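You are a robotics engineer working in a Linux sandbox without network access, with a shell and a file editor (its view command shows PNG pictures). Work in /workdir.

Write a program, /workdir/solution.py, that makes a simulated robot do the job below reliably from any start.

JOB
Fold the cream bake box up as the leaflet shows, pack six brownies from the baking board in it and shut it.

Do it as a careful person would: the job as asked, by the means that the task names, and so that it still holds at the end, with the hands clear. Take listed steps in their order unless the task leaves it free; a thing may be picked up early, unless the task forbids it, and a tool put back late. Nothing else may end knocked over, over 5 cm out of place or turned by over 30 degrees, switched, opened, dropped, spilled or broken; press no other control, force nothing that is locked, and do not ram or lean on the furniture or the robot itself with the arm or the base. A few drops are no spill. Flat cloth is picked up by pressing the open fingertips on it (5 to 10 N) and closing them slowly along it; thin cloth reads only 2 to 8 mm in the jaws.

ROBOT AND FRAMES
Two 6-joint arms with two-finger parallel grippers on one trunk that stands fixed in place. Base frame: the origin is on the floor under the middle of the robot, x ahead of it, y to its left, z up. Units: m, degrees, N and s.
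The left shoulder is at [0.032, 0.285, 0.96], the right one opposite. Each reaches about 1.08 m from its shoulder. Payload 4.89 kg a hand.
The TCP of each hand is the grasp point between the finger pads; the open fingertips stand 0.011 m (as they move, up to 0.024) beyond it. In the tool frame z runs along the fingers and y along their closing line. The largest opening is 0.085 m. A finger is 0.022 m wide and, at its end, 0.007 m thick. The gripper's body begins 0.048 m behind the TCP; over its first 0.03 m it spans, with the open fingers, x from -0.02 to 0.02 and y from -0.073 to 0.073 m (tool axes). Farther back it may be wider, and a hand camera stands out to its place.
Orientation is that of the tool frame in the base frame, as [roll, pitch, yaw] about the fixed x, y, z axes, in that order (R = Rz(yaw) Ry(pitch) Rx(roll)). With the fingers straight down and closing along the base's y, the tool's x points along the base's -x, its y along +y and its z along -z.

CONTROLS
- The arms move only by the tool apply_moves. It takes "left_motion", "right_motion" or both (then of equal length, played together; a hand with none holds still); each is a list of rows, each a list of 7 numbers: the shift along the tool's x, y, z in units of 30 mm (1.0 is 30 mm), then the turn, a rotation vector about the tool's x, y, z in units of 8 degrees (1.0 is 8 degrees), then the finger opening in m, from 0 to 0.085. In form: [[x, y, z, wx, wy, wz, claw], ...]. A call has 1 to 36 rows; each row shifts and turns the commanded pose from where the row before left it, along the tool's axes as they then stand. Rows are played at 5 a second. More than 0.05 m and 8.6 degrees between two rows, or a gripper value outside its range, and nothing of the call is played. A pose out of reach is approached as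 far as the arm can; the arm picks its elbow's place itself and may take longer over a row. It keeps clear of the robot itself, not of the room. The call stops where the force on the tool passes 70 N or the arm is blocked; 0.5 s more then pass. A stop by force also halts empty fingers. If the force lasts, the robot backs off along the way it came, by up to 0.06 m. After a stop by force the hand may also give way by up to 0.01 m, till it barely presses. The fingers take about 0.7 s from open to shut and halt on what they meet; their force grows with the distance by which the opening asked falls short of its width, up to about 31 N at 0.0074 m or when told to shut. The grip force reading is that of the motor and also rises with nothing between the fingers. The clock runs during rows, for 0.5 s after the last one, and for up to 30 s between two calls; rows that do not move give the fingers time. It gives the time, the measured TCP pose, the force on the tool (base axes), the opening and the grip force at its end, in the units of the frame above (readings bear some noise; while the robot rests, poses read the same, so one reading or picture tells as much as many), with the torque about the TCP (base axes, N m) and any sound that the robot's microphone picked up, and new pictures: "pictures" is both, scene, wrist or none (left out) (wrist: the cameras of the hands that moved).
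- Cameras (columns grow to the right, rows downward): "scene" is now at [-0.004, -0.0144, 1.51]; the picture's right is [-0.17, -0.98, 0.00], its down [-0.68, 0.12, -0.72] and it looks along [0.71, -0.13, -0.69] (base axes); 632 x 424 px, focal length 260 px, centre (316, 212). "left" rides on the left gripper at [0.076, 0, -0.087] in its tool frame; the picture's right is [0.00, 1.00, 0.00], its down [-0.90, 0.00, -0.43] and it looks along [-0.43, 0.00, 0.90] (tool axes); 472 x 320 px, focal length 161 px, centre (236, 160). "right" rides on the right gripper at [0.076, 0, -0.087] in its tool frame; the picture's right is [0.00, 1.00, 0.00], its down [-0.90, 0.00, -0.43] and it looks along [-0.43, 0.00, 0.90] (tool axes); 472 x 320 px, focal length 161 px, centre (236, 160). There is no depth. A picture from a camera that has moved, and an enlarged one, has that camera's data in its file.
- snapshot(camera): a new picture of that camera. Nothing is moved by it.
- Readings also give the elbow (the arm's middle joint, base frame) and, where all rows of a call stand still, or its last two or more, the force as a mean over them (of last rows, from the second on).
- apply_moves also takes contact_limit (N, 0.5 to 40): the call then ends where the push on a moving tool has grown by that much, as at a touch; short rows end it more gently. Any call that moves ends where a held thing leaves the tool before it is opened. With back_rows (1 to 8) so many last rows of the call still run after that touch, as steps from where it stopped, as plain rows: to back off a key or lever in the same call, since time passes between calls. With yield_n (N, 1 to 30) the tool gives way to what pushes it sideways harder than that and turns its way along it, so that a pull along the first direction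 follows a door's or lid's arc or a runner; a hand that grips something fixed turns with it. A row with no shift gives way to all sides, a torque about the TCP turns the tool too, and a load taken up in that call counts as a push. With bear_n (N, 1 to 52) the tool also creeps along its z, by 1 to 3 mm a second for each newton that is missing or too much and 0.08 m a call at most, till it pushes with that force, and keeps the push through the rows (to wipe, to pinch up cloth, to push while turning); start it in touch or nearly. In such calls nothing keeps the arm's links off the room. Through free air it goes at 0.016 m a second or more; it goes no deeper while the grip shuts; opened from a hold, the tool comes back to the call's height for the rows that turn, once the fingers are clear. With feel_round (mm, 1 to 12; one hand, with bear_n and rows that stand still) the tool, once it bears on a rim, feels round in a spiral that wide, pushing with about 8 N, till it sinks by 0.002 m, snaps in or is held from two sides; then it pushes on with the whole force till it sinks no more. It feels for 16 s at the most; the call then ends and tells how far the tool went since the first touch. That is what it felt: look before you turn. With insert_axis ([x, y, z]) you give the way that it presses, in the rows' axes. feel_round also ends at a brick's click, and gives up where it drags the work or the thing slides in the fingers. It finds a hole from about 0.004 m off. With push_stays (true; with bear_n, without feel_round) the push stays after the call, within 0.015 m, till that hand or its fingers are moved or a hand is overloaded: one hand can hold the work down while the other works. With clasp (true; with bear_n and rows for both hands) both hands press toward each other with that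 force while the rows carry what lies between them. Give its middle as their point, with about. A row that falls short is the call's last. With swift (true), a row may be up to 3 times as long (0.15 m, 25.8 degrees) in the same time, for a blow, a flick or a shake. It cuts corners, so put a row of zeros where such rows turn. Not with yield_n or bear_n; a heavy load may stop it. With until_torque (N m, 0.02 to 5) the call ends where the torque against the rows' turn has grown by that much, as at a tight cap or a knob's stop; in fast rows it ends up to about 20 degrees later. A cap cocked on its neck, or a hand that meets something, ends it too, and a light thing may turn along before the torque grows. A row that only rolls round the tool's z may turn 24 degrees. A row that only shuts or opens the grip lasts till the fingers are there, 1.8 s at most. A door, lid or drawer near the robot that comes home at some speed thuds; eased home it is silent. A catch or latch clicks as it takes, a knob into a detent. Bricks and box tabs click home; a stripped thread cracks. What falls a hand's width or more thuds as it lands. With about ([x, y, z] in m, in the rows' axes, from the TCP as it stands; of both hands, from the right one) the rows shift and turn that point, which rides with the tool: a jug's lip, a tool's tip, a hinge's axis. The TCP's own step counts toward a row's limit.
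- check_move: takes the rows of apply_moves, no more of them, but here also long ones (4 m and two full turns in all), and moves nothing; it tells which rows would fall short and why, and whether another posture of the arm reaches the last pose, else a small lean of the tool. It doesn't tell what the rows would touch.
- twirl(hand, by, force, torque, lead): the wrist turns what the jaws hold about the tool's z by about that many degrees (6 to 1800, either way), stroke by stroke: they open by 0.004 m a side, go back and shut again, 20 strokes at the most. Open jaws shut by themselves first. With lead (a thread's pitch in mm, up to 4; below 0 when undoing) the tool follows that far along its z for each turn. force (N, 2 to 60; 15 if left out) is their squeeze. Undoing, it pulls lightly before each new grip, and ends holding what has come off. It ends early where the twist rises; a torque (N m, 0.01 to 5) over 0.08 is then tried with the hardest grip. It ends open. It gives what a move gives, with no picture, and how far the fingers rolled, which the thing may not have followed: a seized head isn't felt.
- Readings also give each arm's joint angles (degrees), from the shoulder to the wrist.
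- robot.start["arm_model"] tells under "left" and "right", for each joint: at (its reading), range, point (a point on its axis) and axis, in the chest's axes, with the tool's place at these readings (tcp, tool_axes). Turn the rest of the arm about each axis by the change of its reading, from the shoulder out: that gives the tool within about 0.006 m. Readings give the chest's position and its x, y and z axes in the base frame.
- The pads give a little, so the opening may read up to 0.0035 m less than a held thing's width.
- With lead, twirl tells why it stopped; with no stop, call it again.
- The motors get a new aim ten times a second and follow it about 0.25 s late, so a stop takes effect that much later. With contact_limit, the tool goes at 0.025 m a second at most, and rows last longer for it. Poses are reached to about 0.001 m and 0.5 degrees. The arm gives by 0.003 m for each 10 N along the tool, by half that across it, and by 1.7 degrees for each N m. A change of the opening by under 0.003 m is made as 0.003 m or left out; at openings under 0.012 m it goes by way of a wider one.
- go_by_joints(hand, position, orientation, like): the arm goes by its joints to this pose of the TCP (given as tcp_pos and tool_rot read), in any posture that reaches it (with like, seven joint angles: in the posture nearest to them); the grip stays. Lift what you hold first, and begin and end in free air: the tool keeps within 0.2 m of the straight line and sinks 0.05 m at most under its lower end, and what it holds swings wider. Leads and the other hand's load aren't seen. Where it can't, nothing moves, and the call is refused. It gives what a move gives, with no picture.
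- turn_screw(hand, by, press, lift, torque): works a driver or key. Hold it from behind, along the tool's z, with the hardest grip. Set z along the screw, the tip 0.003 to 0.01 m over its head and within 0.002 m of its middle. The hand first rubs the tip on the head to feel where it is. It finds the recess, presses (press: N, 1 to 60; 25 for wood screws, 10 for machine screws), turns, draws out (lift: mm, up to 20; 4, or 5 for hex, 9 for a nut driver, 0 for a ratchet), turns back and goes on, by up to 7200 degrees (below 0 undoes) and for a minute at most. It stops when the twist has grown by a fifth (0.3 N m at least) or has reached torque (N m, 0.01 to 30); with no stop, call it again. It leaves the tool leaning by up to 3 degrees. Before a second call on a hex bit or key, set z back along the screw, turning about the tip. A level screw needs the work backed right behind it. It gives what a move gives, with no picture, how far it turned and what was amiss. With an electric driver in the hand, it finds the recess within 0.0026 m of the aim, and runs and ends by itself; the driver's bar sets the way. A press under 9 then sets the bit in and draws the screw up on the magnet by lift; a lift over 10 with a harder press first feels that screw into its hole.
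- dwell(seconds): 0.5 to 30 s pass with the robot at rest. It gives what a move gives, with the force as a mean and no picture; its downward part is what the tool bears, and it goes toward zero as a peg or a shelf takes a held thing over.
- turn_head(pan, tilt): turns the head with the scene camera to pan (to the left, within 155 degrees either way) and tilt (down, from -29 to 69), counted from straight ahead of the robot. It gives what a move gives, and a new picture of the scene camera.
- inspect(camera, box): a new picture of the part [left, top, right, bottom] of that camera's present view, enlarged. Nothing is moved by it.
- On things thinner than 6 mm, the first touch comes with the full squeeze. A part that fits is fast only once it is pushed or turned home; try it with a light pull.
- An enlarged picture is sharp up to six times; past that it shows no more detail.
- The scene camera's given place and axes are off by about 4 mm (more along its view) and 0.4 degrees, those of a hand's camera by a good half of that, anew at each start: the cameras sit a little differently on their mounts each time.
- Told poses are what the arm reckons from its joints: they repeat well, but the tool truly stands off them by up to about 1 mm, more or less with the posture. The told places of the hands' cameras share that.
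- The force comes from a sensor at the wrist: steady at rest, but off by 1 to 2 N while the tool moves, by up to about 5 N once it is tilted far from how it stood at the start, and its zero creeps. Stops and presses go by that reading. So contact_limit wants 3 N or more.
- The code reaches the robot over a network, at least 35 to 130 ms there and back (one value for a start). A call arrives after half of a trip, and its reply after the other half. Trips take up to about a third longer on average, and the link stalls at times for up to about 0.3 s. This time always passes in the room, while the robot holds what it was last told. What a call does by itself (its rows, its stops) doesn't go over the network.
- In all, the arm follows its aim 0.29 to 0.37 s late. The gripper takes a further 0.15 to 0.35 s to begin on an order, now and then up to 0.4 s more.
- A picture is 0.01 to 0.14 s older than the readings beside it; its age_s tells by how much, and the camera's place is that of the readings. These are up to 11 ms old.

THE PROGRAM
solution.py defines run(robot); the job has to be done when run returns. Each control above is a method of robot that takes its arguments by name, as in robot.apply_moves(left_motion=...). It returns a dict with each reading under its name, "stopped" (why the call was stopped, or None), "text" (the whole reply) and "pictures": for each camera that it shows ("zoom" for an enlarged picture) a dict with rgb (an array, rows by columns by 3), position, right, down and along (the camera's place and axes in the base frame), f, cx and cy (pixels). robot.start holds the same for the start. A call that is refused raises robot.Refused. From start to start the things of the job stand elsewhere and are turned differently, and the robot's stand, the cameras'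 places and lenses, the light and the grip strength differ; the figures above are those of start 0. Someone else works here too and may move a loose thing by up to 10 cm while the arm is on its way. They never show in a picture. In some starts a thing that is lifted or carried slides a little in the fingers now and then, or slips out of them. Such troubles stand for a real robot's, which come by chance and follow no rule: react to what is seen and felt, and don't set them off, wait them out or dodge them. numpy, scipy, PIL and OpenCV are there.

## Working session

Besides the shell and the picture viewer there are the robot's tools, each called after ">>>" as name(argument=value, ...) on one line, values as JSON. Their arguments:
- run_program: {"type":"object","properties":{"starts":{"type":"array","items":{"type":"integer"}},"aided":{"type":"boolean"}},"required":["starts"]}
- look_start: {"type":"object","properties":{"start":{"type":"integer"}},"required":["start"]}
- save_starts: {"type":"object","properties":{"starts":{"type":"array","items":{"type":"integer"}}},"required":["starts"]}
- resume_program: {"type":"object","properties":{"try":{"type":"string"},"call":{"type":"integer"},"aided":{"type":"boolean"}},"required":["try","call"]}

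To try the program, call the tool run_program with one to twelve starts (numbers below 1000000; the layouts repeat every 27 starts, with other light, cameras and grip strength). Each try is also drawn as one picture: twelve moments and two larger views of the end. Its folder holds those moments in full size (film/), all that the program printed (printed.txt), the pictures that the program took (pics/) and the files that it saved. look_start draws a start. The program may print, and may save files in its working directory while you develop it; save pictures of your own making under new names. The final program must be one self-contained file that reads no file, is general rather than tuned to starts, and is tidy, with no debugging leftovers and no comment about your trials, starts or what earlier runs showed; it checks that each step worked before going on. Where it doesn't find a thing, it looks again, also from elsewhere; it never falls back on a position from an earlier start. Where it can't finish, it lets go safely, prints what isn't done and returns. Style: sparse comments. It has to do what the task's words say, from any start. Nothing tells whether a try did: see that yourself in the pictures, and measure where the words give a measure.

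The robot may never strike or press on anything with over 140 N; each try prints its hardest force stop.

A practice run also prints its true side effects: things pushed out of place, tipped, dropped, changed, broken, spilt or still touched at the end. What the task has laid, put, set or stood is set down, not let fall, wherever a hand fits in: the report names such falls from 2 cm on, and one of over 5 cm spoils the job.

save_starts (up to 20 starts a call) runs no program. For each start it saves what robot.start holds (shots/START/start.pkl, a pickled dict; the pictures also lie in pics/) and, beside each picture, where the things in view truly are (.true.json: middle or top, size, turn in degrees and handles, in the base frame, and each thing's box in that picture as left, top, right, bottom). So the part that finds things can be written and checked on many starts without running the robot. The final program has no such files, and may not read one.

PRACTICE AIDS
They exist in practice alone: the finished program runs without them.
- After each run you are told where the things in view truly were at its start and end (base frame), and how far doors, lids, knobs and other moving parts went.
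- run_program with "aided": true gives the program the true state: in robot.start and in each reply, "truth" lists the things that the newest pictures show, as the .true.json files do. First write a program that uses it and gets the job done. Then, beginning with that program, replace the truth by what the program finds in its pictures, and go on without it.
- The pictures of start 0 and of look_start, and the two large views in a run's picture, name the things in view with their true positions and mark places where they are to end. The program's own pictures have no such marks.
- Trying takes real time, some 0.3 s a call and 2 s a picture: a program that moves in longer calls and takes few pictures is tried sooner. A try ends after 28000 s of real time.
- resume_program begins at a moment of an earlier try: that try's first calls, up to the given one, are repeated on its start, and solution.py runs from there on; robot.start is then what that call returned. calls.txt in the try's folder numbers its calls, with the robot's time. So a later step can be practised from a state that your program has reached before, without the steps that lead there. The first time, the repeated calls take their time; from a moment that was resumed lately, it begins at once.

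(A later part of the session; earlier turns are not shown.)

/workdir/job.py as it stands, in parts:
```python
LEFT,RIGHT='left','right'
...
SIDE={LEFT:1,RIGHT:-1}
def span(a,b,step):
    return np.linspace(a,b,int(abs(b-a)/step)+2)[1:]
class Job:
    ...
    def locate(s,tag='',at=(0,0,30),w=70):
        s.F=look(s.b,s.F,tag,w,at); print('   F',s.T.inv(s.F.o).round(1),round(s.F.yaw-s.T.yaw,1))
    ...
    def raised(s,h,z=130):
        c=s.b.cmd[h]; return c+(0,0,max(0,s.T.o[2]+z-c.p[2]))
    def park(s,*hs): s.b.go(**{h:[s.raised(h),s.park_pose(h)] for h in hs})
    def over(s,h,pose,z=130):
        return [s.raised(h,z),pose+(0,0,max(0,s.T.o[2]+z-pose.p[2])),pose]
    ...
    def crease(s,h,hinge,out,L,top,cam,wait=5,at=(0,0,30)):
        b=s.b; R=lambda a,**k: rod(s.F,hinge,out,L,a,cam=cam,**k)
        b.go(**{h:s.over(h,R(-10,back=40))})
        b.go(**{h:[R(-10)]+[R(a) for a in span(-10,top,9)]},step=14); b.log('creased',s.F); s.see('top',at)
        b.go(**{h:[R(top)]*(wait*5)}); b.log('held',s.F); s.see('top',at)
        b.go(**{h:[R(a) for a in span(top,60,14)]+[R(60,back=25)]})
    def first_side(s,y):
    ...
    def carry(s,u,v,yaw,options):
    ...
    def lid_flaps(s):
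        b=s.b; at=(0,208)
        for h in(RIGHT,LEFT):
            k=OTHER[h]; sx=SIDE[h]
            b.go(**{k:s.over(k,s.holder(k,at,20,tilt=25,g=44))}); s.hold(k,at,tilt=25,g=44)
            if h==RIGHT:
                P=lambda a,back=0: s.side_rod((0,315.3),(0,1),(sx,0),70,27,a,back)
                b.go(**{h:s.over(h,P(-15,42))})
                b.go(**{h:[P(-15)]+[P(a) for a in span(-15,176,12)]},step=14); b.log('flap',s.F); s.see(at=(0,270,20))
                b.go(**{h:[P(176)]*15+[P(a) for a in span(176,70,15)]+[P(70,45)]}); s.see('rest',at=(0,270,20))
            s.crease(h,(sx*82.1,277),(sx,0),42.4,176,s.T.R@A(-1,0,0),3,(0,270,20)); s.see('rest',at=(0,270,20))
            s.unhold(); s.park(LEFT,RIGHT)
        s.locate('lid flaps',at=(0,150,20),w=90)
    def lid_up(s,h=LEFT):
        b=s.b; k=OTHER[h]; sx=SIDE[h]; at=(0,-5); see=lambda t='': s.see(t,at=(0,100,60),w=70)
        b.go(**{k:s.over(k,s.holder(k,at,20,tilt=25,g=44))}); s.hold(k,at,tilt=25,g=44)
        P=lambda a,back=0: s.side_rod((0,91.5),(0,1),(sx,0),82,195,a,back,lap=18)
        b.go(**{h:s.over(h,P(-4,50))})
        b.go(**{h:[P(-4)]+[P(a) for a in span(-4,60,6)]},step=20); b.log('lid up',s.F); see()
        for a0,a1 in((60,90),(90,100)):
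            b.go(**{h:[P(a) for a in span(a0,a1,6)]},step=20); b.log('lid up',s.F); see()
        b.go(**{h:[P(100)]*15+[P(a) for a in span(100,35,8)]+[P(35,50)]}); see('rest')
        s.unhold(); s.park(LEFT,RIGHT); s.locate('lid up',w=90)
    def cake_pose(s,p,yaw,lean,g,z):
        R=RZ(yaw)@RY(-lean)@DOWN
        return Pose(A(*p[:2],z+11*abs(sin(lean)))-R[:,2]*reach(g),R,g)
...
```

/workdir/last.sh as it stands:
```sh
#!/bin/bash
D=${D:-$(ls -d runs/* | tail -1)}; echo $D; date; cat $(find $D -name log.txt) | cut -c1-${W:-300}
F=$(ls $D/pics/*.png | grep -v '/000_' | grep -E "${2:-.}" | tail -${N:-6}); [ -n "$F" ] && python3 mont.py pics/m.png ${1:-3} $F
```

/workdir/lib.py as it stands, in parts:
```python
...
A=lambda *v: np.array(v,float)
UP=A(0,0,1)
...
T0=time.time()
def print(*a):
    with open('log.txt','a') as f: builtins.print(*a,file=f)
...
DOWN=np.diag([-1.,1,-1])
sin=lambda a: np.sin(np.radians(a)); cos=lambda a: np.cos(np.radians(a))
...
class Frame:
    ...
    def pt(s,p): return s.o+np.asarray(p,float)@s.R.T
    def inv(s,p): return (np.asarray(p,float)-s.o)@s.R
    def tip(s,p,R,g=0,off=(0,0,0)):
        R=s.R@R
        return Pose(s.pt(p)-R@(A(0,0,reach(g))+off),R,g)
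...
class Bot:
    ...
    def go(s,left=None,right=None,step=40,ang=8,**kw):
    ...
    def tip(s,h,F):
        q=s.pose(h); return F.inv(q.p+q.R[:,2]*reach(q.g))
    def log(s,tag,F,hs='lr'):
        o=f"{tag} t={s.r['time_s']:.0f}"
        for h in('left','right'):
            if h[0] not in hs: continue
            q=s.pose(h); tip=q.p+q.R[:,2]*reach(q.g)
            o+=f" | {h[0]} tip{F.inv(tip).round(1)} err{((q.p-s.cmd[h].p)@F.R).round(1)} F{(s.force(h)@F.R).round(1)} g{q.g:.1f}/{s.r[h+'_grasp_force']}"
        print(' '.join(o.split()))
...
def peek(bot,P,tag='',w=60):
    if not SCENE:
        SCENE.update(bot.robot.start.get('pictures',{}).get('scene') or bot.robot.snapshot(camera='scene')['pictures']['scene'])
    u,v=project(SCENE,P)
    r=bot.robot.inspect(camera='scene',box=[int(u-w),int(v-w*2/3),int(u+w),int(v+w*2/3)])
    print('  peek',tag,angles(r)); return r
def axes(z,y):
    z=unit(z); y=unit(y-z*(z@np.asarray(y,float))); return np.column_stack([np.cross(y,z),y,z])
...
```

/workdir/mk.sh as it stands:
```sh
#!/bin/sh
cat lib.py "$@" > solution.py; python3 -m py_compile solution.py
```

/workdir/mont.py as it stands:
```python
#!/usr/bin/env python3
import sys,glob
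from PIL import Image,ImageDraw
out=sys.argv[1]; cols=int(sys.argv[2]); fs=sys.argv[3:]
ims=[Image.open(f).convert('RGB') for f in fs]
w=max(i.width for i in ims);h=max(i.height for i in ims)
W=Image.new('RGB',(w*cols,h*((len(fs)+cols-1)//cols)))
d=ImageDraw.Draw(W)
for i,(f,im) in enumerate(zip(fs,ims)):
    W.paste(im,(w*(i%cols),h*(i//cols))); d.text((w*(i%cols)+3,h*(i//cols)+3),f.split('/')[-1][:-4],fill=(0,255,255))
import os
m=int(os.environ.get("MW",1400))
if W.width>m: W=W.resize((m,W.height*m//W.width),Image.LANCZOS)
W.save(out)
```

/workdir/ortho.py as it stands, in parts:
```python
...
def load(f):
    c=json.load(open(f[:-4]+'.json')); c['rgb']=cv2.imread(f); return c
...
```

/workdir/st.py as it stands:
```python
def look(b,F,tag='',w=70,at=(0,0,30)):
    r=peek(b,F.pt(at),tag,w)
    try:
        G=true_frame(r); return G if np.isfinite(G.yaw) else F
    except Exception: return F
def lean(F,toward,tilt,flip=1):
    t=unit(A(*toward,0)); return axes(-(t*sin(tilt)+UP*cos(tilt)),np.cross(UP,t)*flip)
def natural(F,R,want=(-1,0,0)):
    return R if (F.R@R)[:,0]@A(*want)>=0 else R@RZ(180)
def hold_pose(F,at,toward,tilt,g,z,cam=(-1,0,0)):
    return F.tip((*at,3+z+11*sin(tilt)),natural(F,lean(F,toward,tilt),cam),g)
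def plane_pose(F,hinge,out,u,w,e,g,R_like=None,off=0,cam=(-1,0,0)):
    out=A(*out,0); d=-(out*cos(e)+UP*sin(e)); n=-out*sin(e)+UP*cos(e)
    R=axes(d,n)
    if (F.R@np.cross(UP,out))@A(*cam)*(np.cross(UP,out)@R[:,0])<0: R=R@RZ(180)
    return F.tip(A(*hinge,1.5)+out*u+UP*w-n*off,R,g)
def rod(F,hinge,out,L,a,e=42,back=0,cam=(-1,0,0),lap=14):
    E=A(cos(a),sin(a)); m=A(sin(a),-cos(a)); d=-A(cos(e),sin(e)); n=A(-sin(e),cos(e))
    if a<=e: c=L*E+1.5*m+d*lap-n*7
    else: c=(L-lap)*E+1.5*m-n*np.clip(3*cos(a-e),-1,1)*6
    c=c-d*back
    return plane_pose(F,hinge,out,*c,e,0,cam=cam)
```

View /workdir/pics/m.png

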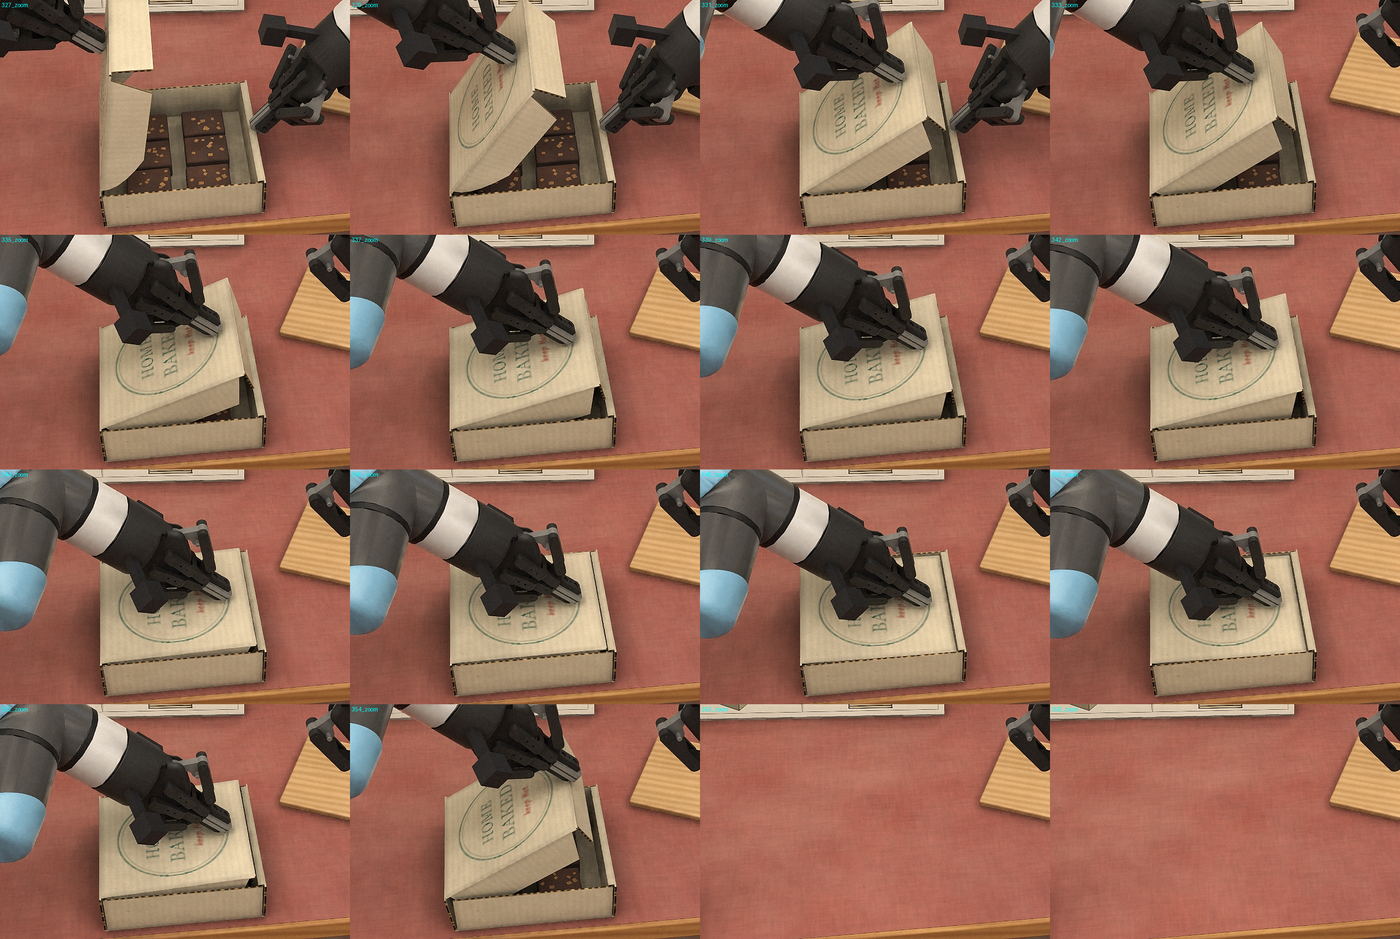

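```bash
cd /workdir
cat >> lib.py <<'E'
def lid_state(r,F):
    T={t['name'][15:]:t for t in r['truth'] if t['name'].startswith('cream')}
    o=''
    for k in('lid','lid flap'):
        if k in T:
            p=F.inv(A(*T[k]['pivot'])*1000); o+=f' {k}@{p[1:].round(1)}'
            if k=='lid': o+=f' bw~{np.degrees(np.arctan2(p[2]-1.5,p[1]-91.5)):.0f}'
    print('    ',o)
E
cat > e15.py <<'E'
def run(robot):
    s=j=Job(robot,Frame(615,97,0),Frame(723,-18,0.4)); b=j.b; F=s.F
    def see(t=''): lid_state(peek(b,F.pt((0,0,50)),t,45),F)
    see()
    H=lambda y,z: F.tip((0,y,z),natural(F,lean(F,(0,-1),45),(-1,0,0)),0)
    b.go(right=s.over(RIGHT,H(-115,35))); b.go(right=H(-98,35),step=6); b.hold=RIGHT; b.log('stop',F)
    c=b.cmd[LEFT]
    for y,z in((0,-4),(0,-8),(0,-12),(-4,-12),(-8,-12),(-12,-12),(-12,-18)):
        b.go(left=[c+F.R@A(0,y,z)]*3,step=4); b.log(f'press {y} {z}',F); see()
    b.go(left=[c+F.R@A(0,-12,-18)]*20); b.log('held',F); see()
    for z in(-5,3,12,30):
        b.go(left=[c+F.R@A(0,-12,z)]*5,step=4); b.log(f'rel {z}',F); see()
E
sh mk.sh st.py job.py e15.py
```

```text
(no output)
```

>>> resume_program(try="026_start2", call=297, aided=true)

```text
start 2: the program ran to its end; ended at 611 s after 28 calls; force stops 0; side effects: bake box lid is still touched; picture: runs/027_start2/film.png
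truly, at the start (base frame, m): cream bake box middle [0.767, 0.048, 0.741], turned -14.0 degrees; brownie middle [0.909, -0.24, 0.761], turned 155.0 degrees; cream bake box inside top [0.768, 0.05, 0.743], turned -14.0 degrees; brownie middle [0.874, -0.315, 0.761], turned 155.0 degrees; brownie middle [0.77, -0.359, 0.761], turned 158.0 degrees; brownie middle [0.839, -0.39, 0.761], turned 155.0 degrees; brownie middle [0.805, -0.283, 0.761], turned 153.0 degrees; brownie middle [0.839, -0.208, 0.761], turned 151.0 degrees; cream bake box left side middle [0.659, 0.075, 0.741], turned to 0.0 degrees (shut 90.0, open 0.0); cream bake box left back ear middle [0.687, 0.189, 0.741], turned to 0.0 degrees (shut 90.0, open 0.0); cream bake box back wall middle [0.796, 0.162, 0.741], turned to -0.0 degrees (shut 90.0, open 0.0); cream bake box left front ear middle [0.63, -0.039, 0.741], turned to -0.0 degrees (shut 90.0, open 0.0); cream bake box left lid wing middle [0.725, 0.299, 0.741], turned to 0.0 degrees (shut 90.0, open 0.0); cream bake box lid middle [0.823, 0.271, 0.741], turned to 0.0 degrees (shut 90.0, open 0.0); cream bake box front wall middle [0.739, -0.065, 0.741], turned to -0.0 degrees (shut 90.0, open 0.0); cream bake box wall top middle [0.732, -0.093, 0.741], turned to -0.0 degrees (shut 90.0, open 0.0)
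truly, at the end (base frame, m): cream bake box middle [0.723, -0.015, 0.741], turned 0.0 degrees; brownie middle [0.723, 0.021, 0.754], turned -178.0 degrees; cream bake box inside top [0.723, -0.014, 0.743], turned 0.0 degrees; brownie middle [0.677, 0.022, 0.754], turned -179.0 degrees; brownie middle [0.772, -0.049, 0.754], turned -179.0 degrees; brownie middle [0.725, -0.049, 0.754], turned -179.0 degrees; brownie middle [0.676, -0.047, 0.754], turned -179.0 degrees; brownie middle [0.77, 0.021, 0.754], turned -179.0 degrees; cream bake box wall top middle [0.724, -0.104, 0.792], turned to 94.5 degrees (shut 90.0, open 0.0); cream bake box front wall middle [0.724, -0.107, 0.767], turned to 89.5 degrees (shut 90.0, open 0.0); cream bake box lid flap middle [0.724, -0.093, 0.798], turned to 96.6 degrees (shut 90.0, open 0.0); cream bake box inner wall middle [0.724, -0.1, 0.767], turned to 84.7 degrees (shut 90.0, open 0.0); cream bake box lid middle [0.723, -0.007, 0.806], turned to 84.1 degrees (shut 90.0, open 0.0); cream bake box left lid wing middle [0.643, -0.014, 0.787], turned to 94.5 degrees (shut 90.0, open 0.0); cream bake box right lid wing middle [0.803, -0.012, 0.787], turned to 96.1 degrees (shut 90.0, open 0.0); cream bake box left side middle [0.637, -0.016, 0.767], turned to 90.1 degrees (shut 90.0, open 0.0)
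truly, parts that move: cream bake box left side turns from 90 (shut) to 0 (open) degrees: 0 at the start, 0 to 90.2 on the way, 90.1 at the end; cream bake box left back ear turns from 90 (shut) to 0 (open) degrees: 0 at the start, 0 to 91.3 on the way, 91.3 at the end; cream bake box back wall turns from 90 (shut) to 0 (open) degrees: -0 at the start, -0 to 32.7 on the way, 32.7 at the end; cream bake box left front ear turns from 90 (shut) to 0 (open) degrees: -0 at the start, -0 to -0 on the way, -0 at the end; cream bake box left lid wing turns from 90 (shut) to 0 (open) degrees: 0 at the start, 0 to 94.5 on the way, 94.5 at the end; cream bake box lid turns from 90 (shut) to 0 (open) degrees: 0 at the start, -1.2 to 91.8 on the way, 84.1 at the end; cream bake box front wall turns from 90 (shut) to 0 (open) degrees: -0 at the start, -0 to 89.9 on the way, 89.5 at the end; cream bake box wall top turns from 90 (shut) to 0 (open) degrees: -0 at the start, -0 to 95 on the way, 94.5 at the end
```

```bash
cd /workdir; W=220 N=12 bash last.sh 4
```

```text
runs/027_start2
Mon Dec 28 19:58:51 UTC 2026
  peek  box[0.723, -0.018, 0.742],0.0,0 fw=90 iw=84 l=91 lf=96 llw=94 rlw=96 rs=91 wt=95
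      lid@[91. 52.] bw~91 lid flap@[-82.  48.]
stop t=585 | l tip[ 0.6 -59.3 53.9] err[0. 0.1 0. ] F[-0. -1.3 -2.2] g0.0/28.7 | r tip[ -0. -99.3 34.5] err[-0. -1.2 -0.3] F[0.2 0.2 0.5] g0.0/25.7
press 0 -4 t=587 | l tip[ 0.5 -59.2 52.1] err[-0.1 0.2 2.2] F[-0.6 -1.4 1.7] g0.0/28.8 | r tip[ -0. -99.3 34.5] err[-0. -1.2 -0.3] F[0.4 0.5 0.8] g0.0/26.1
  peek  box[0.723, -0.016, 0.741],0.0,0 fw=90 iw=84 l=92 lf=96 llw=94 rlw=96 rs=91 wt=95
      lid@[93. 52.] bw~88 lid flap@[-80.  46.]
press 0 -8 t=588 | l tip[ 0.5 -59.2 52.1] err[-0.1 0.3 6.1] F[-2.7 -0.7 11.1] g0.0/28.7 | r tip[ -0.1 -99.3 34.7] err[-0.1 -1.2 -0.1] F[0.8 0.6 0.7] g0.0/26.0
  peek  box[0.723, -0.016, 0.741],0.0,0 fw=90 iw=84 l=92 lf=97 llw=94 rlw=96 rs=91 wt=95
      lid@[93. 52.] bw~88 lid flap@[-80.  45.]
press 0 -12 t=590 | l tip[ 0.6 -59.2 52.1] err[-0.1 0.4 10. ] F[-4. -0.6 16.5] g0.0/29.1 | r tip[ -0.2 -99.3 34.8] err[-0.2 -1.2 -0. ] F[1.2 0.6 0.6] g0.0/25.5
  peek  box[0.723, -0.016, 0.741],0.0,0 fw=90 iw=84 l=92 lf=97 llw=94 rlw=96 rs=91 wt=95
      lid@[93. 52.] bw~88 lid flap@[-80.  45.]
press -4 -12 t=591 | l tip[ 0.6 -59.8 51.8] err[-0.1 3.7 9.9] F[-5.4 7.8 19. ] g0.0/29.0 | r tip[ -0.3 -99.2 35. ] err[-0.3 -1.1 0.2] F[ 1.6 -1.2 0.7] g0.0/26.0
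  peek  box[0.723, -0.016, 0.741],0.0,0 fw=90 iw=84 l=91 lf=98 llw=94 rlw=96 rs=91 wt=95
      lid@[92. 52.] bw~89 lid flap@[-81.  45.]
press -8 -12 t=593 | l tip[ 2. -63.2 51.8] err[1.3 4.3 9.9] F[-1.6 9.3 15.6] g0.0/28.7 | r tip[ -0.3 -98.9 34.9] err[-0.4 -0.9 -0. ] F[ 0.9 -1.8 0.6] g0.0/25.8
  peek  box[0.723, -0.016, 0.741],0.0,0 fw=90 iw=84 l=91 lf=98 llw=94 rlw=96 rs=91 wt=95
      lid@[92. 52.] bw~89 lid flap@[-81.  45.]
press -12 -12 t=594 | l tip[ 2.5 -67.3 51.7] err[1.7 4.2 9.8] F[-0.7 9.8 16.2] g0.0/29.4 | r tip[ -0.4 -98.9 34.9] err[-0.4 -0.9 -0. ] F[ 1.2 -1.7 0.7] g0.0/25.4
  peek  box[0.723, -0.016, 0.741],0.0,0 fw=90 iw=84 l=91 lf=98 llw=94 rlw=96 rs=91 wt=95
      lid@[92. 52.] bw~89 lid flap@[-81.  45.]
press -12 -18 t=596 | l tip[ 2.5 -67.3 51.6] err[ 1.7 4.3 15.6] F[-4.2 9.2 27.8] g0.0/29.2 | r tip[ -0.4 -98.9 35.1] err[-0.5 -0.9 0.2] F[ 1.9 -2.3 0.5] g0.0/25.7
  peek  box[0.723, -0.016, 0.741],0.0,0 fw=90 iw=84 l=91 lf=99 llw=94 rlw=96 rs=91 wt=95
      lid@[92. 52.] bw~89 lid flap@[-81.  45.]
held t=601 | l tip[ 2.6 -67.4 51.4] err[ 1.8 4.2 15.4] F[-3.9 9.3 27.5] g0.0/28.9 | r tip[ -0.3 -99. 35.1] err[-0.4 -1. 0.2] F[ 1.8 -2.2 0.4] g0.0/25.7
  peek  box[0.723, -0.016, 0.741],0.0,0 fw=90 iw=84 l=91 lf=101 llw=94 rlw=96 rs=91 wt=95
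      lid@[92. 52.] bw~89 lid flap@[-81.  45.]
rel -5 t=604 | l tip[ 0.8 -70.3 51.1] err[0.1 1.1 2.2] F[1.5 0.9 1.9] g0.0/29.0 | r tip[ -0.4 -98.9 35.2] err[-0.4 -0.9 0.2] F[-0.1 -1.8 1. ] g0.0/25.8
  peek  box[0.723, -0.016, 0.741],0.0,0 fw=90 iw=85 l=92 lf=101 llw=94 rlw=96 rs=91 wt=95
      lid@[92. 52.] bw~89 lid flap@[-81.  45.]
rel 3 t=606 | l tip[ 0.4 -71.6 56.5] err[-0.2 -0.2 -0.4] F[-0.2 -0.9 -2.8] g0.0/28.7 | r tip[ -0.2 -98.8 34.5] err[-0.2 -0.8 -0.5] F[0.4 2.4 1. ] g0.0/28.9
  peek  box[0.723, -0.015, 0.741],0.0,0 fw=90 iw=85 l=90 lf=97 llw=94 ls=90 rlw=96 wt=94
      lid@[94. 53.] bw~87 lid flap@[-79.  51.]
rel 12 t=608 | l tip[ 0.7 -71.7 65.4] err[ 0.1 -0.3 -0.5] F[ 0.2 -0.9 -4.1] g0.0/29.1 | r tip[ -0.2 -98.7 34.5] err[-0.2 -0.7 -0.5] F[0.6 2. 0.7] g0.0/28.2
  peek  box[0.723, -0.015, 0.741],0.0,0 fw=90 iw=85 l=88 lf=97 llw=94 ls=90 rlw=96 wt=94
      lid@[95. 53.] bw~86 lid flap@[-78.  61.]
rel 30 t=611 | l tip[ 0.4 -71.3 83.4] err[-0.2 0.1 -0.5] F[ 0.5 -1.3 -3. ] g0.0/28.9 | r tip[ -0.2 -98.7 34.5] err[-0.2 -0.7 -0.5] F[0.4 2.3 0.5] g0.0/29.1
  peek  box[0.723, -0.015, 0.741],0.0,0 fw=90 iw=85 l=84 lf=97 llw=94 ls=90 rlw=96 wt=94
      lid@[97. 52.] bw~84 lid flap@[-74.  80.]
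```

View /workdir/pics/m.png

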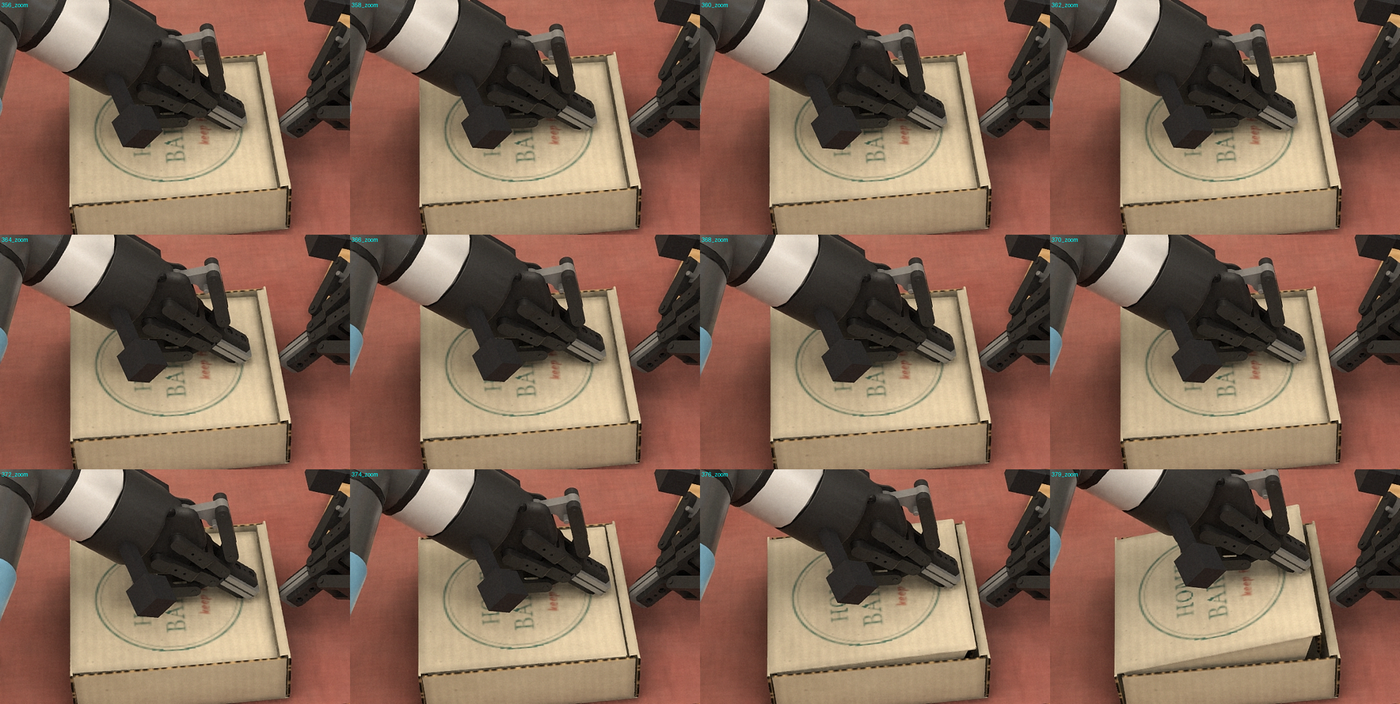

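```bash
cd /workdir
awk '$2>262 && $2<285' runs/023_start2/calls.txt
python3 - <<'E'
import numpy as np,cv2,glob
from ortho import load,proj
import re
for f in sorted(glob.glob('runs/023_start2/pics/*zoom.png'))[-14:]:
    c=load(f); print(f,c['rgb'].shape,round(c['f']))
E
```

```text
139 262.6 s apply_moves
140 264.4 s apply_moves
141 268.0 s apply_moves
142 270.2 s apply_moves
143 273.9 s apply_moves
144 274.0 s inspect
145 278.1 s apply_moves
146 280.4 s apply_moves
147 283.4 s apply_moves
runs/023_start2/pics/161_zoom.png (424, 632, 3) 1861
runs/023_start2/pics/163_zoom.png (424, 632, 3) 1861
runs/023_start2/pics/165_zoom.png (424, 632, 3) 1861
runs/023_start2/pics/169_zoom.png (424, 632, 3) 1329
runs/023_start2/pics/178_zoom.png (424, 632, 3) 1034
runs/023_start2/pics/184_zoom.png (424, 632, 3) 1861
runs/023_start2/pics/186_zoom.png (424, 632, 3) 1861
runs/023_start2/pics/189_zoom.png (424, 632, 3) 1861
runs/023_start2/pics/192_zoom.png (424, 632, 3) 1861
runs/023_start2/pics/194_zoom.png (424, 632, 3) 1861
runs/023_start2/pics/203_zoom.png (424, 632, 3) 1861
runs/023_start2/pics/205_zoom.png (424, 632, 3) 1861
runs/023_start2/pics/207_zoom.png (424, 632, 3) 1861
runs/023_start2/pics/212_zoom.png (424, 632, 3) 1034
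```

```bash
cd /workdir; python3 - <<'E'
s=open('job.py').read()
s=s.replace("[P(a) for a in span(-15,176,12)]","[P(a) for a in span(-15,150,12)]").replace("[P(176)]*15+[P(a) for a in span(176,70,15)]+[P(70,45)]","[P(150)]*15+[P(a) for a in span(150,60,15)]+[P(60,45)]")
s=s.replace("42.4,176,s.T.R@A(-1,0,0),3,","42.4,95,s.T.R@A(-1,0,0),0.2,")
s=s.replace("[R(a) for a in span(top,60,14)]+[R(60,back=25)]","[R(a) for a in span(top,top/3,14)]+[R(top/3,back=25)]").replace("(wait*5)","int(wait*5)")
s+='''    def wing_pose(s,sx,bw,lid,a,w=28,u=125,out=0,e=38):
        F=s.F; t=bw+lid; U=A(0,cos(t),sin(t)); N=A(0,-sin(t),cos(t)); X=A(sx,0,0)
        p=A(sx*82.1,91.5+51.2*cos(bw),1.5+51.2*sin(bw))+U*u+(X*cos(a)+N*sin(a))*w+(X*sin(a)-N*cos(a))*1.5+X*out
        d=-(X*cos(e)+UP*sin(e)); n=-X*sin(e)+UP*cos(e)
        return F.tip(p-n*7,natural(F,axes(d,n),s.T.R@A(-1,0,0)),0)
'''
open('job.py','w').write(s)
E
cat > e16.py <<'E'
def run(robot):
    s=j=Job(robot,Frame(615,97,0)); b=j.b
    s.lid_flaps(); s.lid_up()
    O=[(h,w,f,l) for l in(0,20,-20) for h in(LEFT,RIGHT) for w in 'LR' for f in(0,1)]
    j.carry(130,-90,90,O)
    b.go(right=s.T.tip((-100,-480,250),DOWN,70))
    r=peek(b,A(840,-300,760),'board',50)
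    C=[t for t in r['truth'] if t['name']=='brownie']; print(len(C))
    slots=[(x,y) for x in(33.5,-33.5) for y in(-46,1,48)]; g=46
    for t,sl in zip(C,slots):
        p=A(*t['centre'])*1000; yaw=(t['yaw']+90)%180-90
        lean=15
        K=lambda g,z: s.cake_pose(p,yaw,lean,g,754+z)
        b.go(right=[s.raised(RIGHT,120),K(68,100),K(68,30),K(68,12),K(68,0)])
        b.go(right=[K(g,0)]*4); b.log(f'grip {g}',s.F,'r')
        Q=lambda g,z: s.cake_pose(s.F.pt((*sl,0)),s.F.yaw-90,lean,g,747.5+z)
        b.go(right=[K(g,15),K(g,90),Q(g,97),Q(g,25),Q(g,10),Q(g,3),Q(g,0),Q(g,0)]); b.log('placed',s.F,'r')
        b.go(right=[Q(55.5,0)]*3); b.log('open',s.F,'r'); b.go(right=[Q(55.5,25),Q(55.5,100)],step=25)
    s.park(RIGHT); r=peek(b,s.F.pt((0,0,20)),'packed',50)
    print([(s.F.inv(A(*x['centre'])*1000).round().tolist(),x['yaw']) for x in r['truth'] if x['name']=='brownie'])
    s.locate('packed'); F=s.F
    def see(t=''): lid_state(peek(b,F.pt((0,40,70)),t,70),F)
    both=lambda f: {h:f(h,SIDE[h]) for h in(LEFT,RIGHT)}
    W=s.wing_pose
    b.go(**both(lambda h,sx: s.over(h,W(sx,34,0,45,out=25),170)))
    b.go(**both(lambda h,sx: [W(sx,34,0,a) for a in span(35,95,10)]),step=8); b.log('wings',F); see()
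    for path in([(a,(a-34)/8) for a in span(34,60,6)],[(a,(a-34)/8) for a in span(60,88,6)],[(88,a) for a in span(7,30,6)],[(88,a) for a in span(30,45,6)],[(88,a) for a in span(45,58,6)]):
        b.go(**both(lambda h,sx: [W(sx,*p,95) for p in path]),step=15); b.log(f'at {path[-1]}',F); see()
    print(time.time()-T0)
E
sh mk.sh st.py job.py e16.py
```

```text
(no output)
```

>>> resume_program(try="023_start2", call=144, aided=true)

```text
start 2: the program crashed; ended at 344 s after 35 calls; force stops 1, the hardest at 98 N; side effects: bake box is still touched; bake box right dust is still touched; picture: runs/028_start2/film.png
truly, at the start (base frame, m): cream bake box middle [0.767, 0.048, 0.741], turned -14.0 degrees; brownie middle [0.909, -0.24, 0.761], turned 155.0 degrees; cream bake box inside top [0.768, 0.05, 0.743], turned -14.0 degrees; brownie middle [0.874, -0.315, 0.761], turned 155.0 degrees; brownie middle [0.77, -0.359, 0.761], turned 158.0 degrees; brownie middle [0.839, -0.39, 0.761], turned 155.0 degrees; brownie middle [0.805, -0.283, 0.761], turned 153.0 degrees; brownie middle [0.839, -0.208, 0.761], turned 151.0 degrees; cream bake box left side middle [0.659, 0.075, 0.741], turned to 0.0 degrees (shut 90.0, open 0.0); cream bake box left back ear middle [0.687, 0.189, 0.741], turned to 0.0 degrees (shut 90.0, open 0.0); cream bake box back wall middle [0.796, 0.162, 0.741], turned to -0.0 degrees (shut 90.0, open 0.0); cream bake box left front ear middle [0.63, -0.039, 0.741], turned to -0.0 degrees (shut 90.0, open 0.0); cream bake box left lid wing middle [0.725, 0.299, 0.741], turned to 0.0 degrees (shut 90.0, open 0.0); cream bake box lid middle [0.823, 0.271, 0.741], turned to 0.0 degrees (shut 90.0, open 0.0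); cream bake box front wall middle [0.739, -0.065, 0.741], turned to -0.0 degrees (shut 90.0, open 0.0); cream bake box wall top middle [0.732, -0.093, 0.741], turned to -0.0 degrees (shut 90.0, open 0.0)
truly, at the end (base frame, m): cream bake box middle [0.858, 0.036, 0.744], turned 95.0 degrees; brownie middle [0.909, -0.24, 0.761], turned 155.0 degrees; cream bake box inside top [0.856, 0.036, 0.745], turned 95.0 degrees; brownie middle [0.874, -0.315, 0.761], turned 155.0 degrees; brownie middle [0.805, -0.283, 0.761], turned 153.0 degrees; brownie middle [0.839, -0.208, 0.761], turned 151.0 degrees; cream bake box right lid wing middle [0.629, 0.12, 0.744], turned to -0.1 degrees (shut 90.0, open 0.0); cream bake box left side middle [0.865, -0.049, 0.772], turned to 90.2 degrees (shut 90.0, open 0.0); cream bake box inner wall middle [0.942, 0.044, 0.769], turned to 89.9 degrees (shut 90.0, open 0.0); cream bake box front wall middle [0.949, 0.044, 0.769], turned to 89.4 degrees (shut 90.0, open 0.0); cream bake box wall top middle [0.946, 0.045, 0.795], turned to 89.3 degrees (shut 90.0, open 0.0); cream bake box left front ear middle [0.95, -0.013, 0.77], turned to 89.6 degrees (shut 90.0, open 0.0); cream bake box right side middle [0.851, 0.122, 0.768], turned to 91.4 degrees (shut 90.0, open 0.0); cream bake box right front ear middle [0.941, 0.1, 0.767], turned to 89.6 degrees (shut 90.0, open 0.0); cream bake box left back ear middle [0.775, -0.028, 0.771], turned to 91.4 degrees (shut 90.0, open 0.0); cream bake box right back ear middle [0.766, 0.087, 0.768], turned to 91.5 degrees (shut 90.0, open 0.0)
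truly, parts that move: cream bake box left side turns from 90 (shut) to 0 (open) degrees: 0 at the start, 0 to 90.5 on the way, 90.2 at the end; cream bake box left back ear turns from 90 (shut) to 0 (open) degrees: 0 at the start, 0 to 91.5 on the way, 91.4 at the end; cream bake box back wall turns from 90 (shut) to 0 (open) degrees: -0 at the start, -0.1 to -0 on the way, -0 at the end; cream bake box left front ear turns from 90 (shut) to 0 (open) degrees: -0 at the start, -0 to 89.6 on the way, 89.6 at the end; cream bake box left lid wing turns from 90 (shut) to 0 (open) degrees: 0 at the start, 0 to 88.6 on the way, 45.9 at the end; cream bake box lid turns from 90 (shut) to 0 (open) degrees: 0 at the start, 0 to 0 on the way, 0 at the end; cream bake box front wall turns from 90 (shut) to 0 (open) degrees: -0 at the start, -0 to 90.5 on the way, 89.4 at the end; cream bake box wall top turns from 90 (shut) to 0 (open) degrees: -0 at the start, -0 to 89.3 on the way, 89.3 at the end
Traceback (most recent call last):
  File "solution.py", line 367, in run
    s.lid_flaps(); s.lid_up()
                   ~~~~~~~~^^
  File "solution.py", line 349, in lid_up
    b.go(**{h:[P(-4)]+[P(a) for a in span(-4,60,6)]},step=20); b.log('lid up',s.F); see()
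    ~~~~^^^^^^^^^^^^^^^^^^^^^^^^^^^^^^^^^^^^^^^^^^^^^^^^^^^^^
  File "solution.py", line 69, in go
    raise Trouble(why or 'out of reach')
<run_path>.Trouble: stopped in row 4 (left hand): the force on the tool passed its limit at 98 N (the readings are from after the stop); the commanded pose is now the measured one
```

```bash
cd /workdir; W=220 N=12 bash last.sh 4; tail -20 runs/028_start2/calls.txt | tr '\n' ';'
```

```text
runs/028_start2
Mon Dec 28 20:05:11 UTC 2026
hold t=280 | l tip[ -0. 206.1 6.8] err[ 0. -1.9 14.8] F[ 0.4 5.9 32.8] g45.6/9.6 | r tip[-239.5 244.3 201. ] err[-0.1 0.7 0.6] F[ 0.5 0.3 -0.2] g0.0/26.9
flap t=288 | l tip[ 0.1 206.1 6.8] err[ 0.1 -2. 14.8] F[ 0.7 5.8 33. ] g45.6/8.9 | r tip[-56.5 299.3 26.6] err[0.6 1.5 1.6] F[2.5 2.6 1.6] g0.0/26.7
  peek  box[0.86, 0.035, 0.742],90.0,0 bw=-0 l=-0 lbe=92 lf=144 llw=0 rbe=92 rlw=0 rs=91
  peek rest box[0.86, 0.035, 0.742],90.0,0 bw=-0 l=-0 lbe=92 lf=81 llw=0 rbe=92 rlw=0 rs=91
creased t=301 | l tip[ 0.4 205.8 6.8] err[ 0.4 -2.3 14.8] F[ 0.9 5. 33.3] g45.6/8.8 | r tip[-85.8 276.2 26.8] err[-0.6 -0.9 1.3] F[-1.7 0.2 -1.6] g0.0/27.0
  peek top box[0.86, 0.035, 0.742],90.0,0 bw=-0 l=0 lbe=92 lf=81 llw=89 rbe=92 rlw=0 rs=91
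held t=302 | l tip[ 0.4 205.8 6.8] err[ 0.4 -2.3 14.8] F[ 1. 5.1 33. ] g45.6/9.1 | r tip[-85.9 276.2 26.8] err[-0.7 -0.9 1.3] F[-1.3 -0.3 -2.1] g0.0/27.1
  peek top box[0.86, 0.035, 0.742],90.0,0 bw=-0 l=0 lbe=92 lf=81 llw=88 rbe=92 rlw=0 rs=91
  peek rest box[0.86, 0.035, 0.742],90.0,0 bw=-0 l=0 lbe=92 lf=81 llw=46 rbe=92 rlw=0 rs=91
   ! stopped in row 2 (left hand): the held thing left the tool; the commanded pose is now the measured one
hold t=317 | l tip[361.4 245.4 200.3] err[0.4 0.2 0.5] F[ 0.2 0.2 -0.9] g42.8/0.0 | r tip[ 0.3 208.3 6.4] err[ 0.3 0.3 14.5] F[ 1.3 6.2 30.3] g45.1/8.1
creased t=324 | l tip[ 87. 277.6 26.5] err[1.9 0.5 1. ] F[ 3.9 -0.2 -6.1] g0.0/29.7 | r tip[ -0.2 207.8 6.4] err[-0.2 -0.2 14.5] F[-0.8 5. 29.9] g45.1/8.3
  peek top box[0.86, 0.035, 0.742],90.0,0 bw=-0 l=0 lbe=92 lf=81 llw=46 ls=90 rbe=92 rlw=89
held t=325 | l tip[ 86.8 277.6 26.5] err[1.7 0.5 1. ] F[ 3.6 -0.3 -6.1] g0.0/29.4 | r tip[ -0.2 207.8 6.4] err[-0.2 -0.2 14.5] F[-1.4 5. 29.9] g45.1/8.0
  peek top box[0.86, 0.035, 0.742],90.0,0 bw=-0 l=0 lbe=92 lf=81 llw=46 ls=90 rbe=92 rlw=89
  peek rest box[0.86, 0.035, 0.742],90.0,0 bw=-0 l=-0 lbe=92 lf=81 llw=46 ls=90 rbe=92 rlw=46
   ! stopped in row 2 (right hand): the held thing left the tool; the commanded pose is now the measured one
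  peek lid flaps box[0.86, 0.035, 0.742],90.0,0 bw=-0 l=0 lbe=92 lf=81 llw=46 ls=90 rlw=46
   F [245.4 -61.5   0. ] 89.9
hold t=339 | l tip[360.9 246. 200.2] err[ 0.1 -0.2 0.2] F[ 0.1 0.2 -1.3] g0.0/28.3 | r tip[ 0.3 -6.5 6.6] err[ 0.2 -1.5 14.8] F[ 0.2 3.7 26.3] g44.4/5.7
   ! stopped in row 4 (left hand): the force on the tool passed its limit at 98 N (the readings are from after the stop); the commanded pose is now the measured one
160 305.2 s apply_moves;161 306.3 s apply_moves;162 311.0 s apply_moves;163 315.0 s apply_moves;164 317.4 s apply_moves;165 320.4 s apply_moves;166 324.2 s apply_moves;167 324.3 s inspect;168 325.3 s apply_moves;169 325.4 s inspect;170 327.4 s apply_moves;171 327.6 s inspect;172 328.7 s apply_moves;173 329.7 s apply_moves;174 333.6 s apply_moves;175 333.7 s inspect;176 337.7 s apply_moves;177 339.3 s apply_moves;178 342.5 s apply_moves;179 343.8 s apply_moves;
```

View /workdir/pics/m.png

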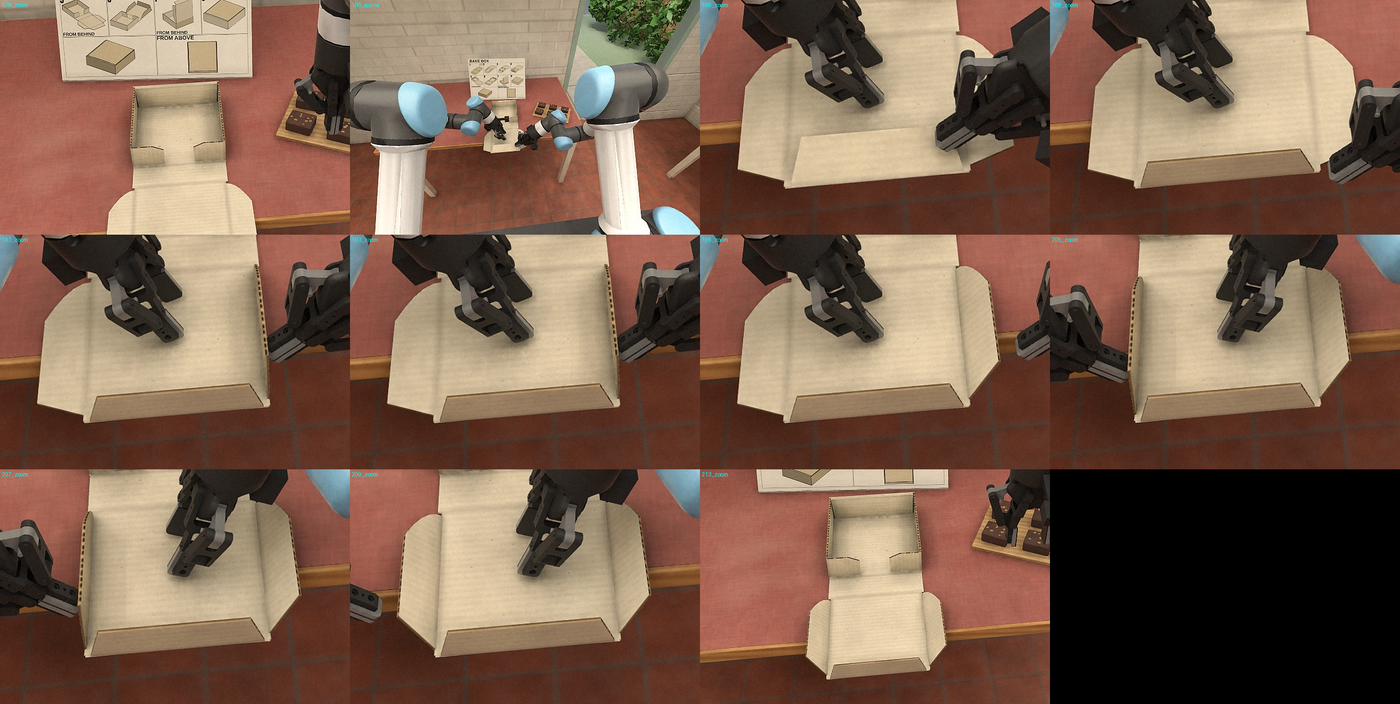

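```bash
cd /workdir; python3 - <<'E'
s=open('job.py').read()
s=s.replace("""        b.go(**{h:s.over(h,P(-4,50))})
        b.go(**{h:[P(-4)]+""","""        out=s.F.R@A(sx*80,0,0)
        b.go(**{h:s.over(h,P(-4)+out)})
        b.go(**{h:[P(-4)]+""").replace("[P(a) for a in span(100,35,8)]+[P(35,50)]","[P(a) for a in span(100,25,8)]+[P(25)+out]")
open('job.py','w').write(s)
s=open('e16.py').read()
s=s.replace("s.lid_flaps(); ","")
open('e16.py','w').write(s)
E
sh mk.sh st.py job.py e16.py
```

```text
(no output)
```

>>> resume_program(try="028_start2", call=175, aided=true)

```text
start 2: the program ran to its end; ended at 478 s after 70 calls; force stops 0; side effects: bake box right dust is still touched; bake box left dust is still touched; picture: runs/029_start2/film.png
truly, at the start (base frame, m): cream bake box middle [0.767, 0.048, 0.741], turned -14.0 degrees; brownie middle [0.909, -0.24, 0.761], turned 155.0 degrees; cream bake box inside top [0.768, 0.05, 0.743], turned -14.0 degrees; brownie middle [0.874, -0.315, 0.761], turned 155.0 degrees; brownie middle [0.77, -0.359, 0.761], turned 158.0 degrees; brownie middle [0.839, -0.39, 0.761], turned 155.0 degrees; brownie middle [0.805, -0.283, 0.761], turned 153.0 degrees; brownie middle [0.839, -0.208, 0.761], turned 151.0 degrees; cream bake box left side middle [0.659, 0.075, 0.741], turned to 0.0 degrees (shut 90.0, open 0.0); cream bake box left back ear middle [0.687, 0.189, 0.741], turned to 0.0 degrees (shut 90.0, open 0.0); cream bake box back wall middle [0.796, 0.162, 0.741], turned to -0.0 degrees (shut 90.0, open 0.0); cream bake box left front ear middle [0.63, -0.039, 0.741], turned to -0.0 degrees (shut 90.0, open 0.0); cream bake box left lid wing middle [0.725, 0.299, 0.741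], turned to 0.0 degrees (shut 90.0, open 0.0); cream bake box lid middle [0.823, 0.271, 0.741], turned to 0.0 degrees (shut 90.0, open 0.0); cream bake box front wall middle [0.739, -0.065, 0.741], turned to -0.0 degrees (shut 90.0, open 0.0); cream bake box wall top middle [0.732, -0.093, 0.741], turned to -0.0 degrees (shut 90.0, open 0.0)
truly, at the end (base frame, m): cream bake box middle [0.746, 0.004, 0.741], turned 91.0 degrees; brownie middle [0.791, 0.036, 0.754], turned 180.0 degrees; cream bake box inside top [0.745, 0.004, 0.743], turned 91.0 degrees; brownie middle [0.794, -0.034, 0.754], turned -179.0 degrees; brownie middle [0.746, -0.029, 0.754], turned -179.0 degrees; brownie middle [0.7, -0.026, 0.754], turned -180.0 degrees; cream bake box right lid wing middle [0.734, 0.086, 0.839], turned to 91.3 degrees (shut 90.0, open 0.0); cream bake box left lid wing middle [0.736, -0.078, 0.839], turned to 89.8 degrees (shut 90.0, open 0.0); cream bake box left side middle [0.748, -0.083, 0.767], turned to 89.1 degrees (shut 90.0, open 0.0); cream bake box right side middle [0.745, 0.09, 0.767], turned to 90.6 degrees (shut 90.0, open 0.0); cream bake box lid middle [0.719, 0.004, 0.851], turned to 46.9 degrees (shut 90.0, open 0.0); cream bake box lid flap middle [0.799, 0.005, 0.897], turned to 79.6 degrees (shut 90.0, open 0.0); cream bake box wall top middle [0.835, 0.005, 0.793], turned to 89.3 degrees (shut 90.0, open 0.0); cream bake box inner wall middle [0.831, 0.005, 0.767], turned to 89.9 degrees (shut 90.0, open 0.0); cream bake box left back ear middle [0.66, -0.055, 0.767], turned to 91.4 degrees (shut 90.0, open 0.0); cream bake box right back ear middle [0.658, 0.061, 0.767], turned to 91.5 degrees (shut 90.0, open 0.0)
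truly, parts that move: cream bake box left side turns from 90 (shut) to 0 (open) degrees: 0 at the start, 0 to 90.2 on the way, 89.1 at the end; cream bake box left back ear turns from 90 (shut) to 0 (open) degrees: 0 at the start, 0 to 91.5 on the way, 91.4 at the end; cream bake box back wall turns from 90 (shut) to 0 (open) degrees: -0 at the start, -0.1 to 90.5 on the way, 80.5 at the end; cream bake box left front ear turns from 90 (shut) to 0 (open) degrees: -0 at the start, -0 to 89.6 on the way, 89.6 at the end; cream bake box left lid wing turns from 90 (shut) to 0 (open) degrees: 0 at the start, 0 to 90.9 on the way, 89.8 at the end; cream bake box lid turns from 90 (shut) to 0 (open) degrees: 0 at the start, -1.5 to 46.9 on the way, 46.9 at the end; cream bake box front wall turns from 90 (shut) to 0 (open) degrees: -0 at the start, -0 to 89.5 on the way, 89.5 at the end; cream bake box wall top turns from 90 (shut) to 0 (open) degrees: -0 at the start, -0 to 89.3 on the way, 89.3 at the end
```

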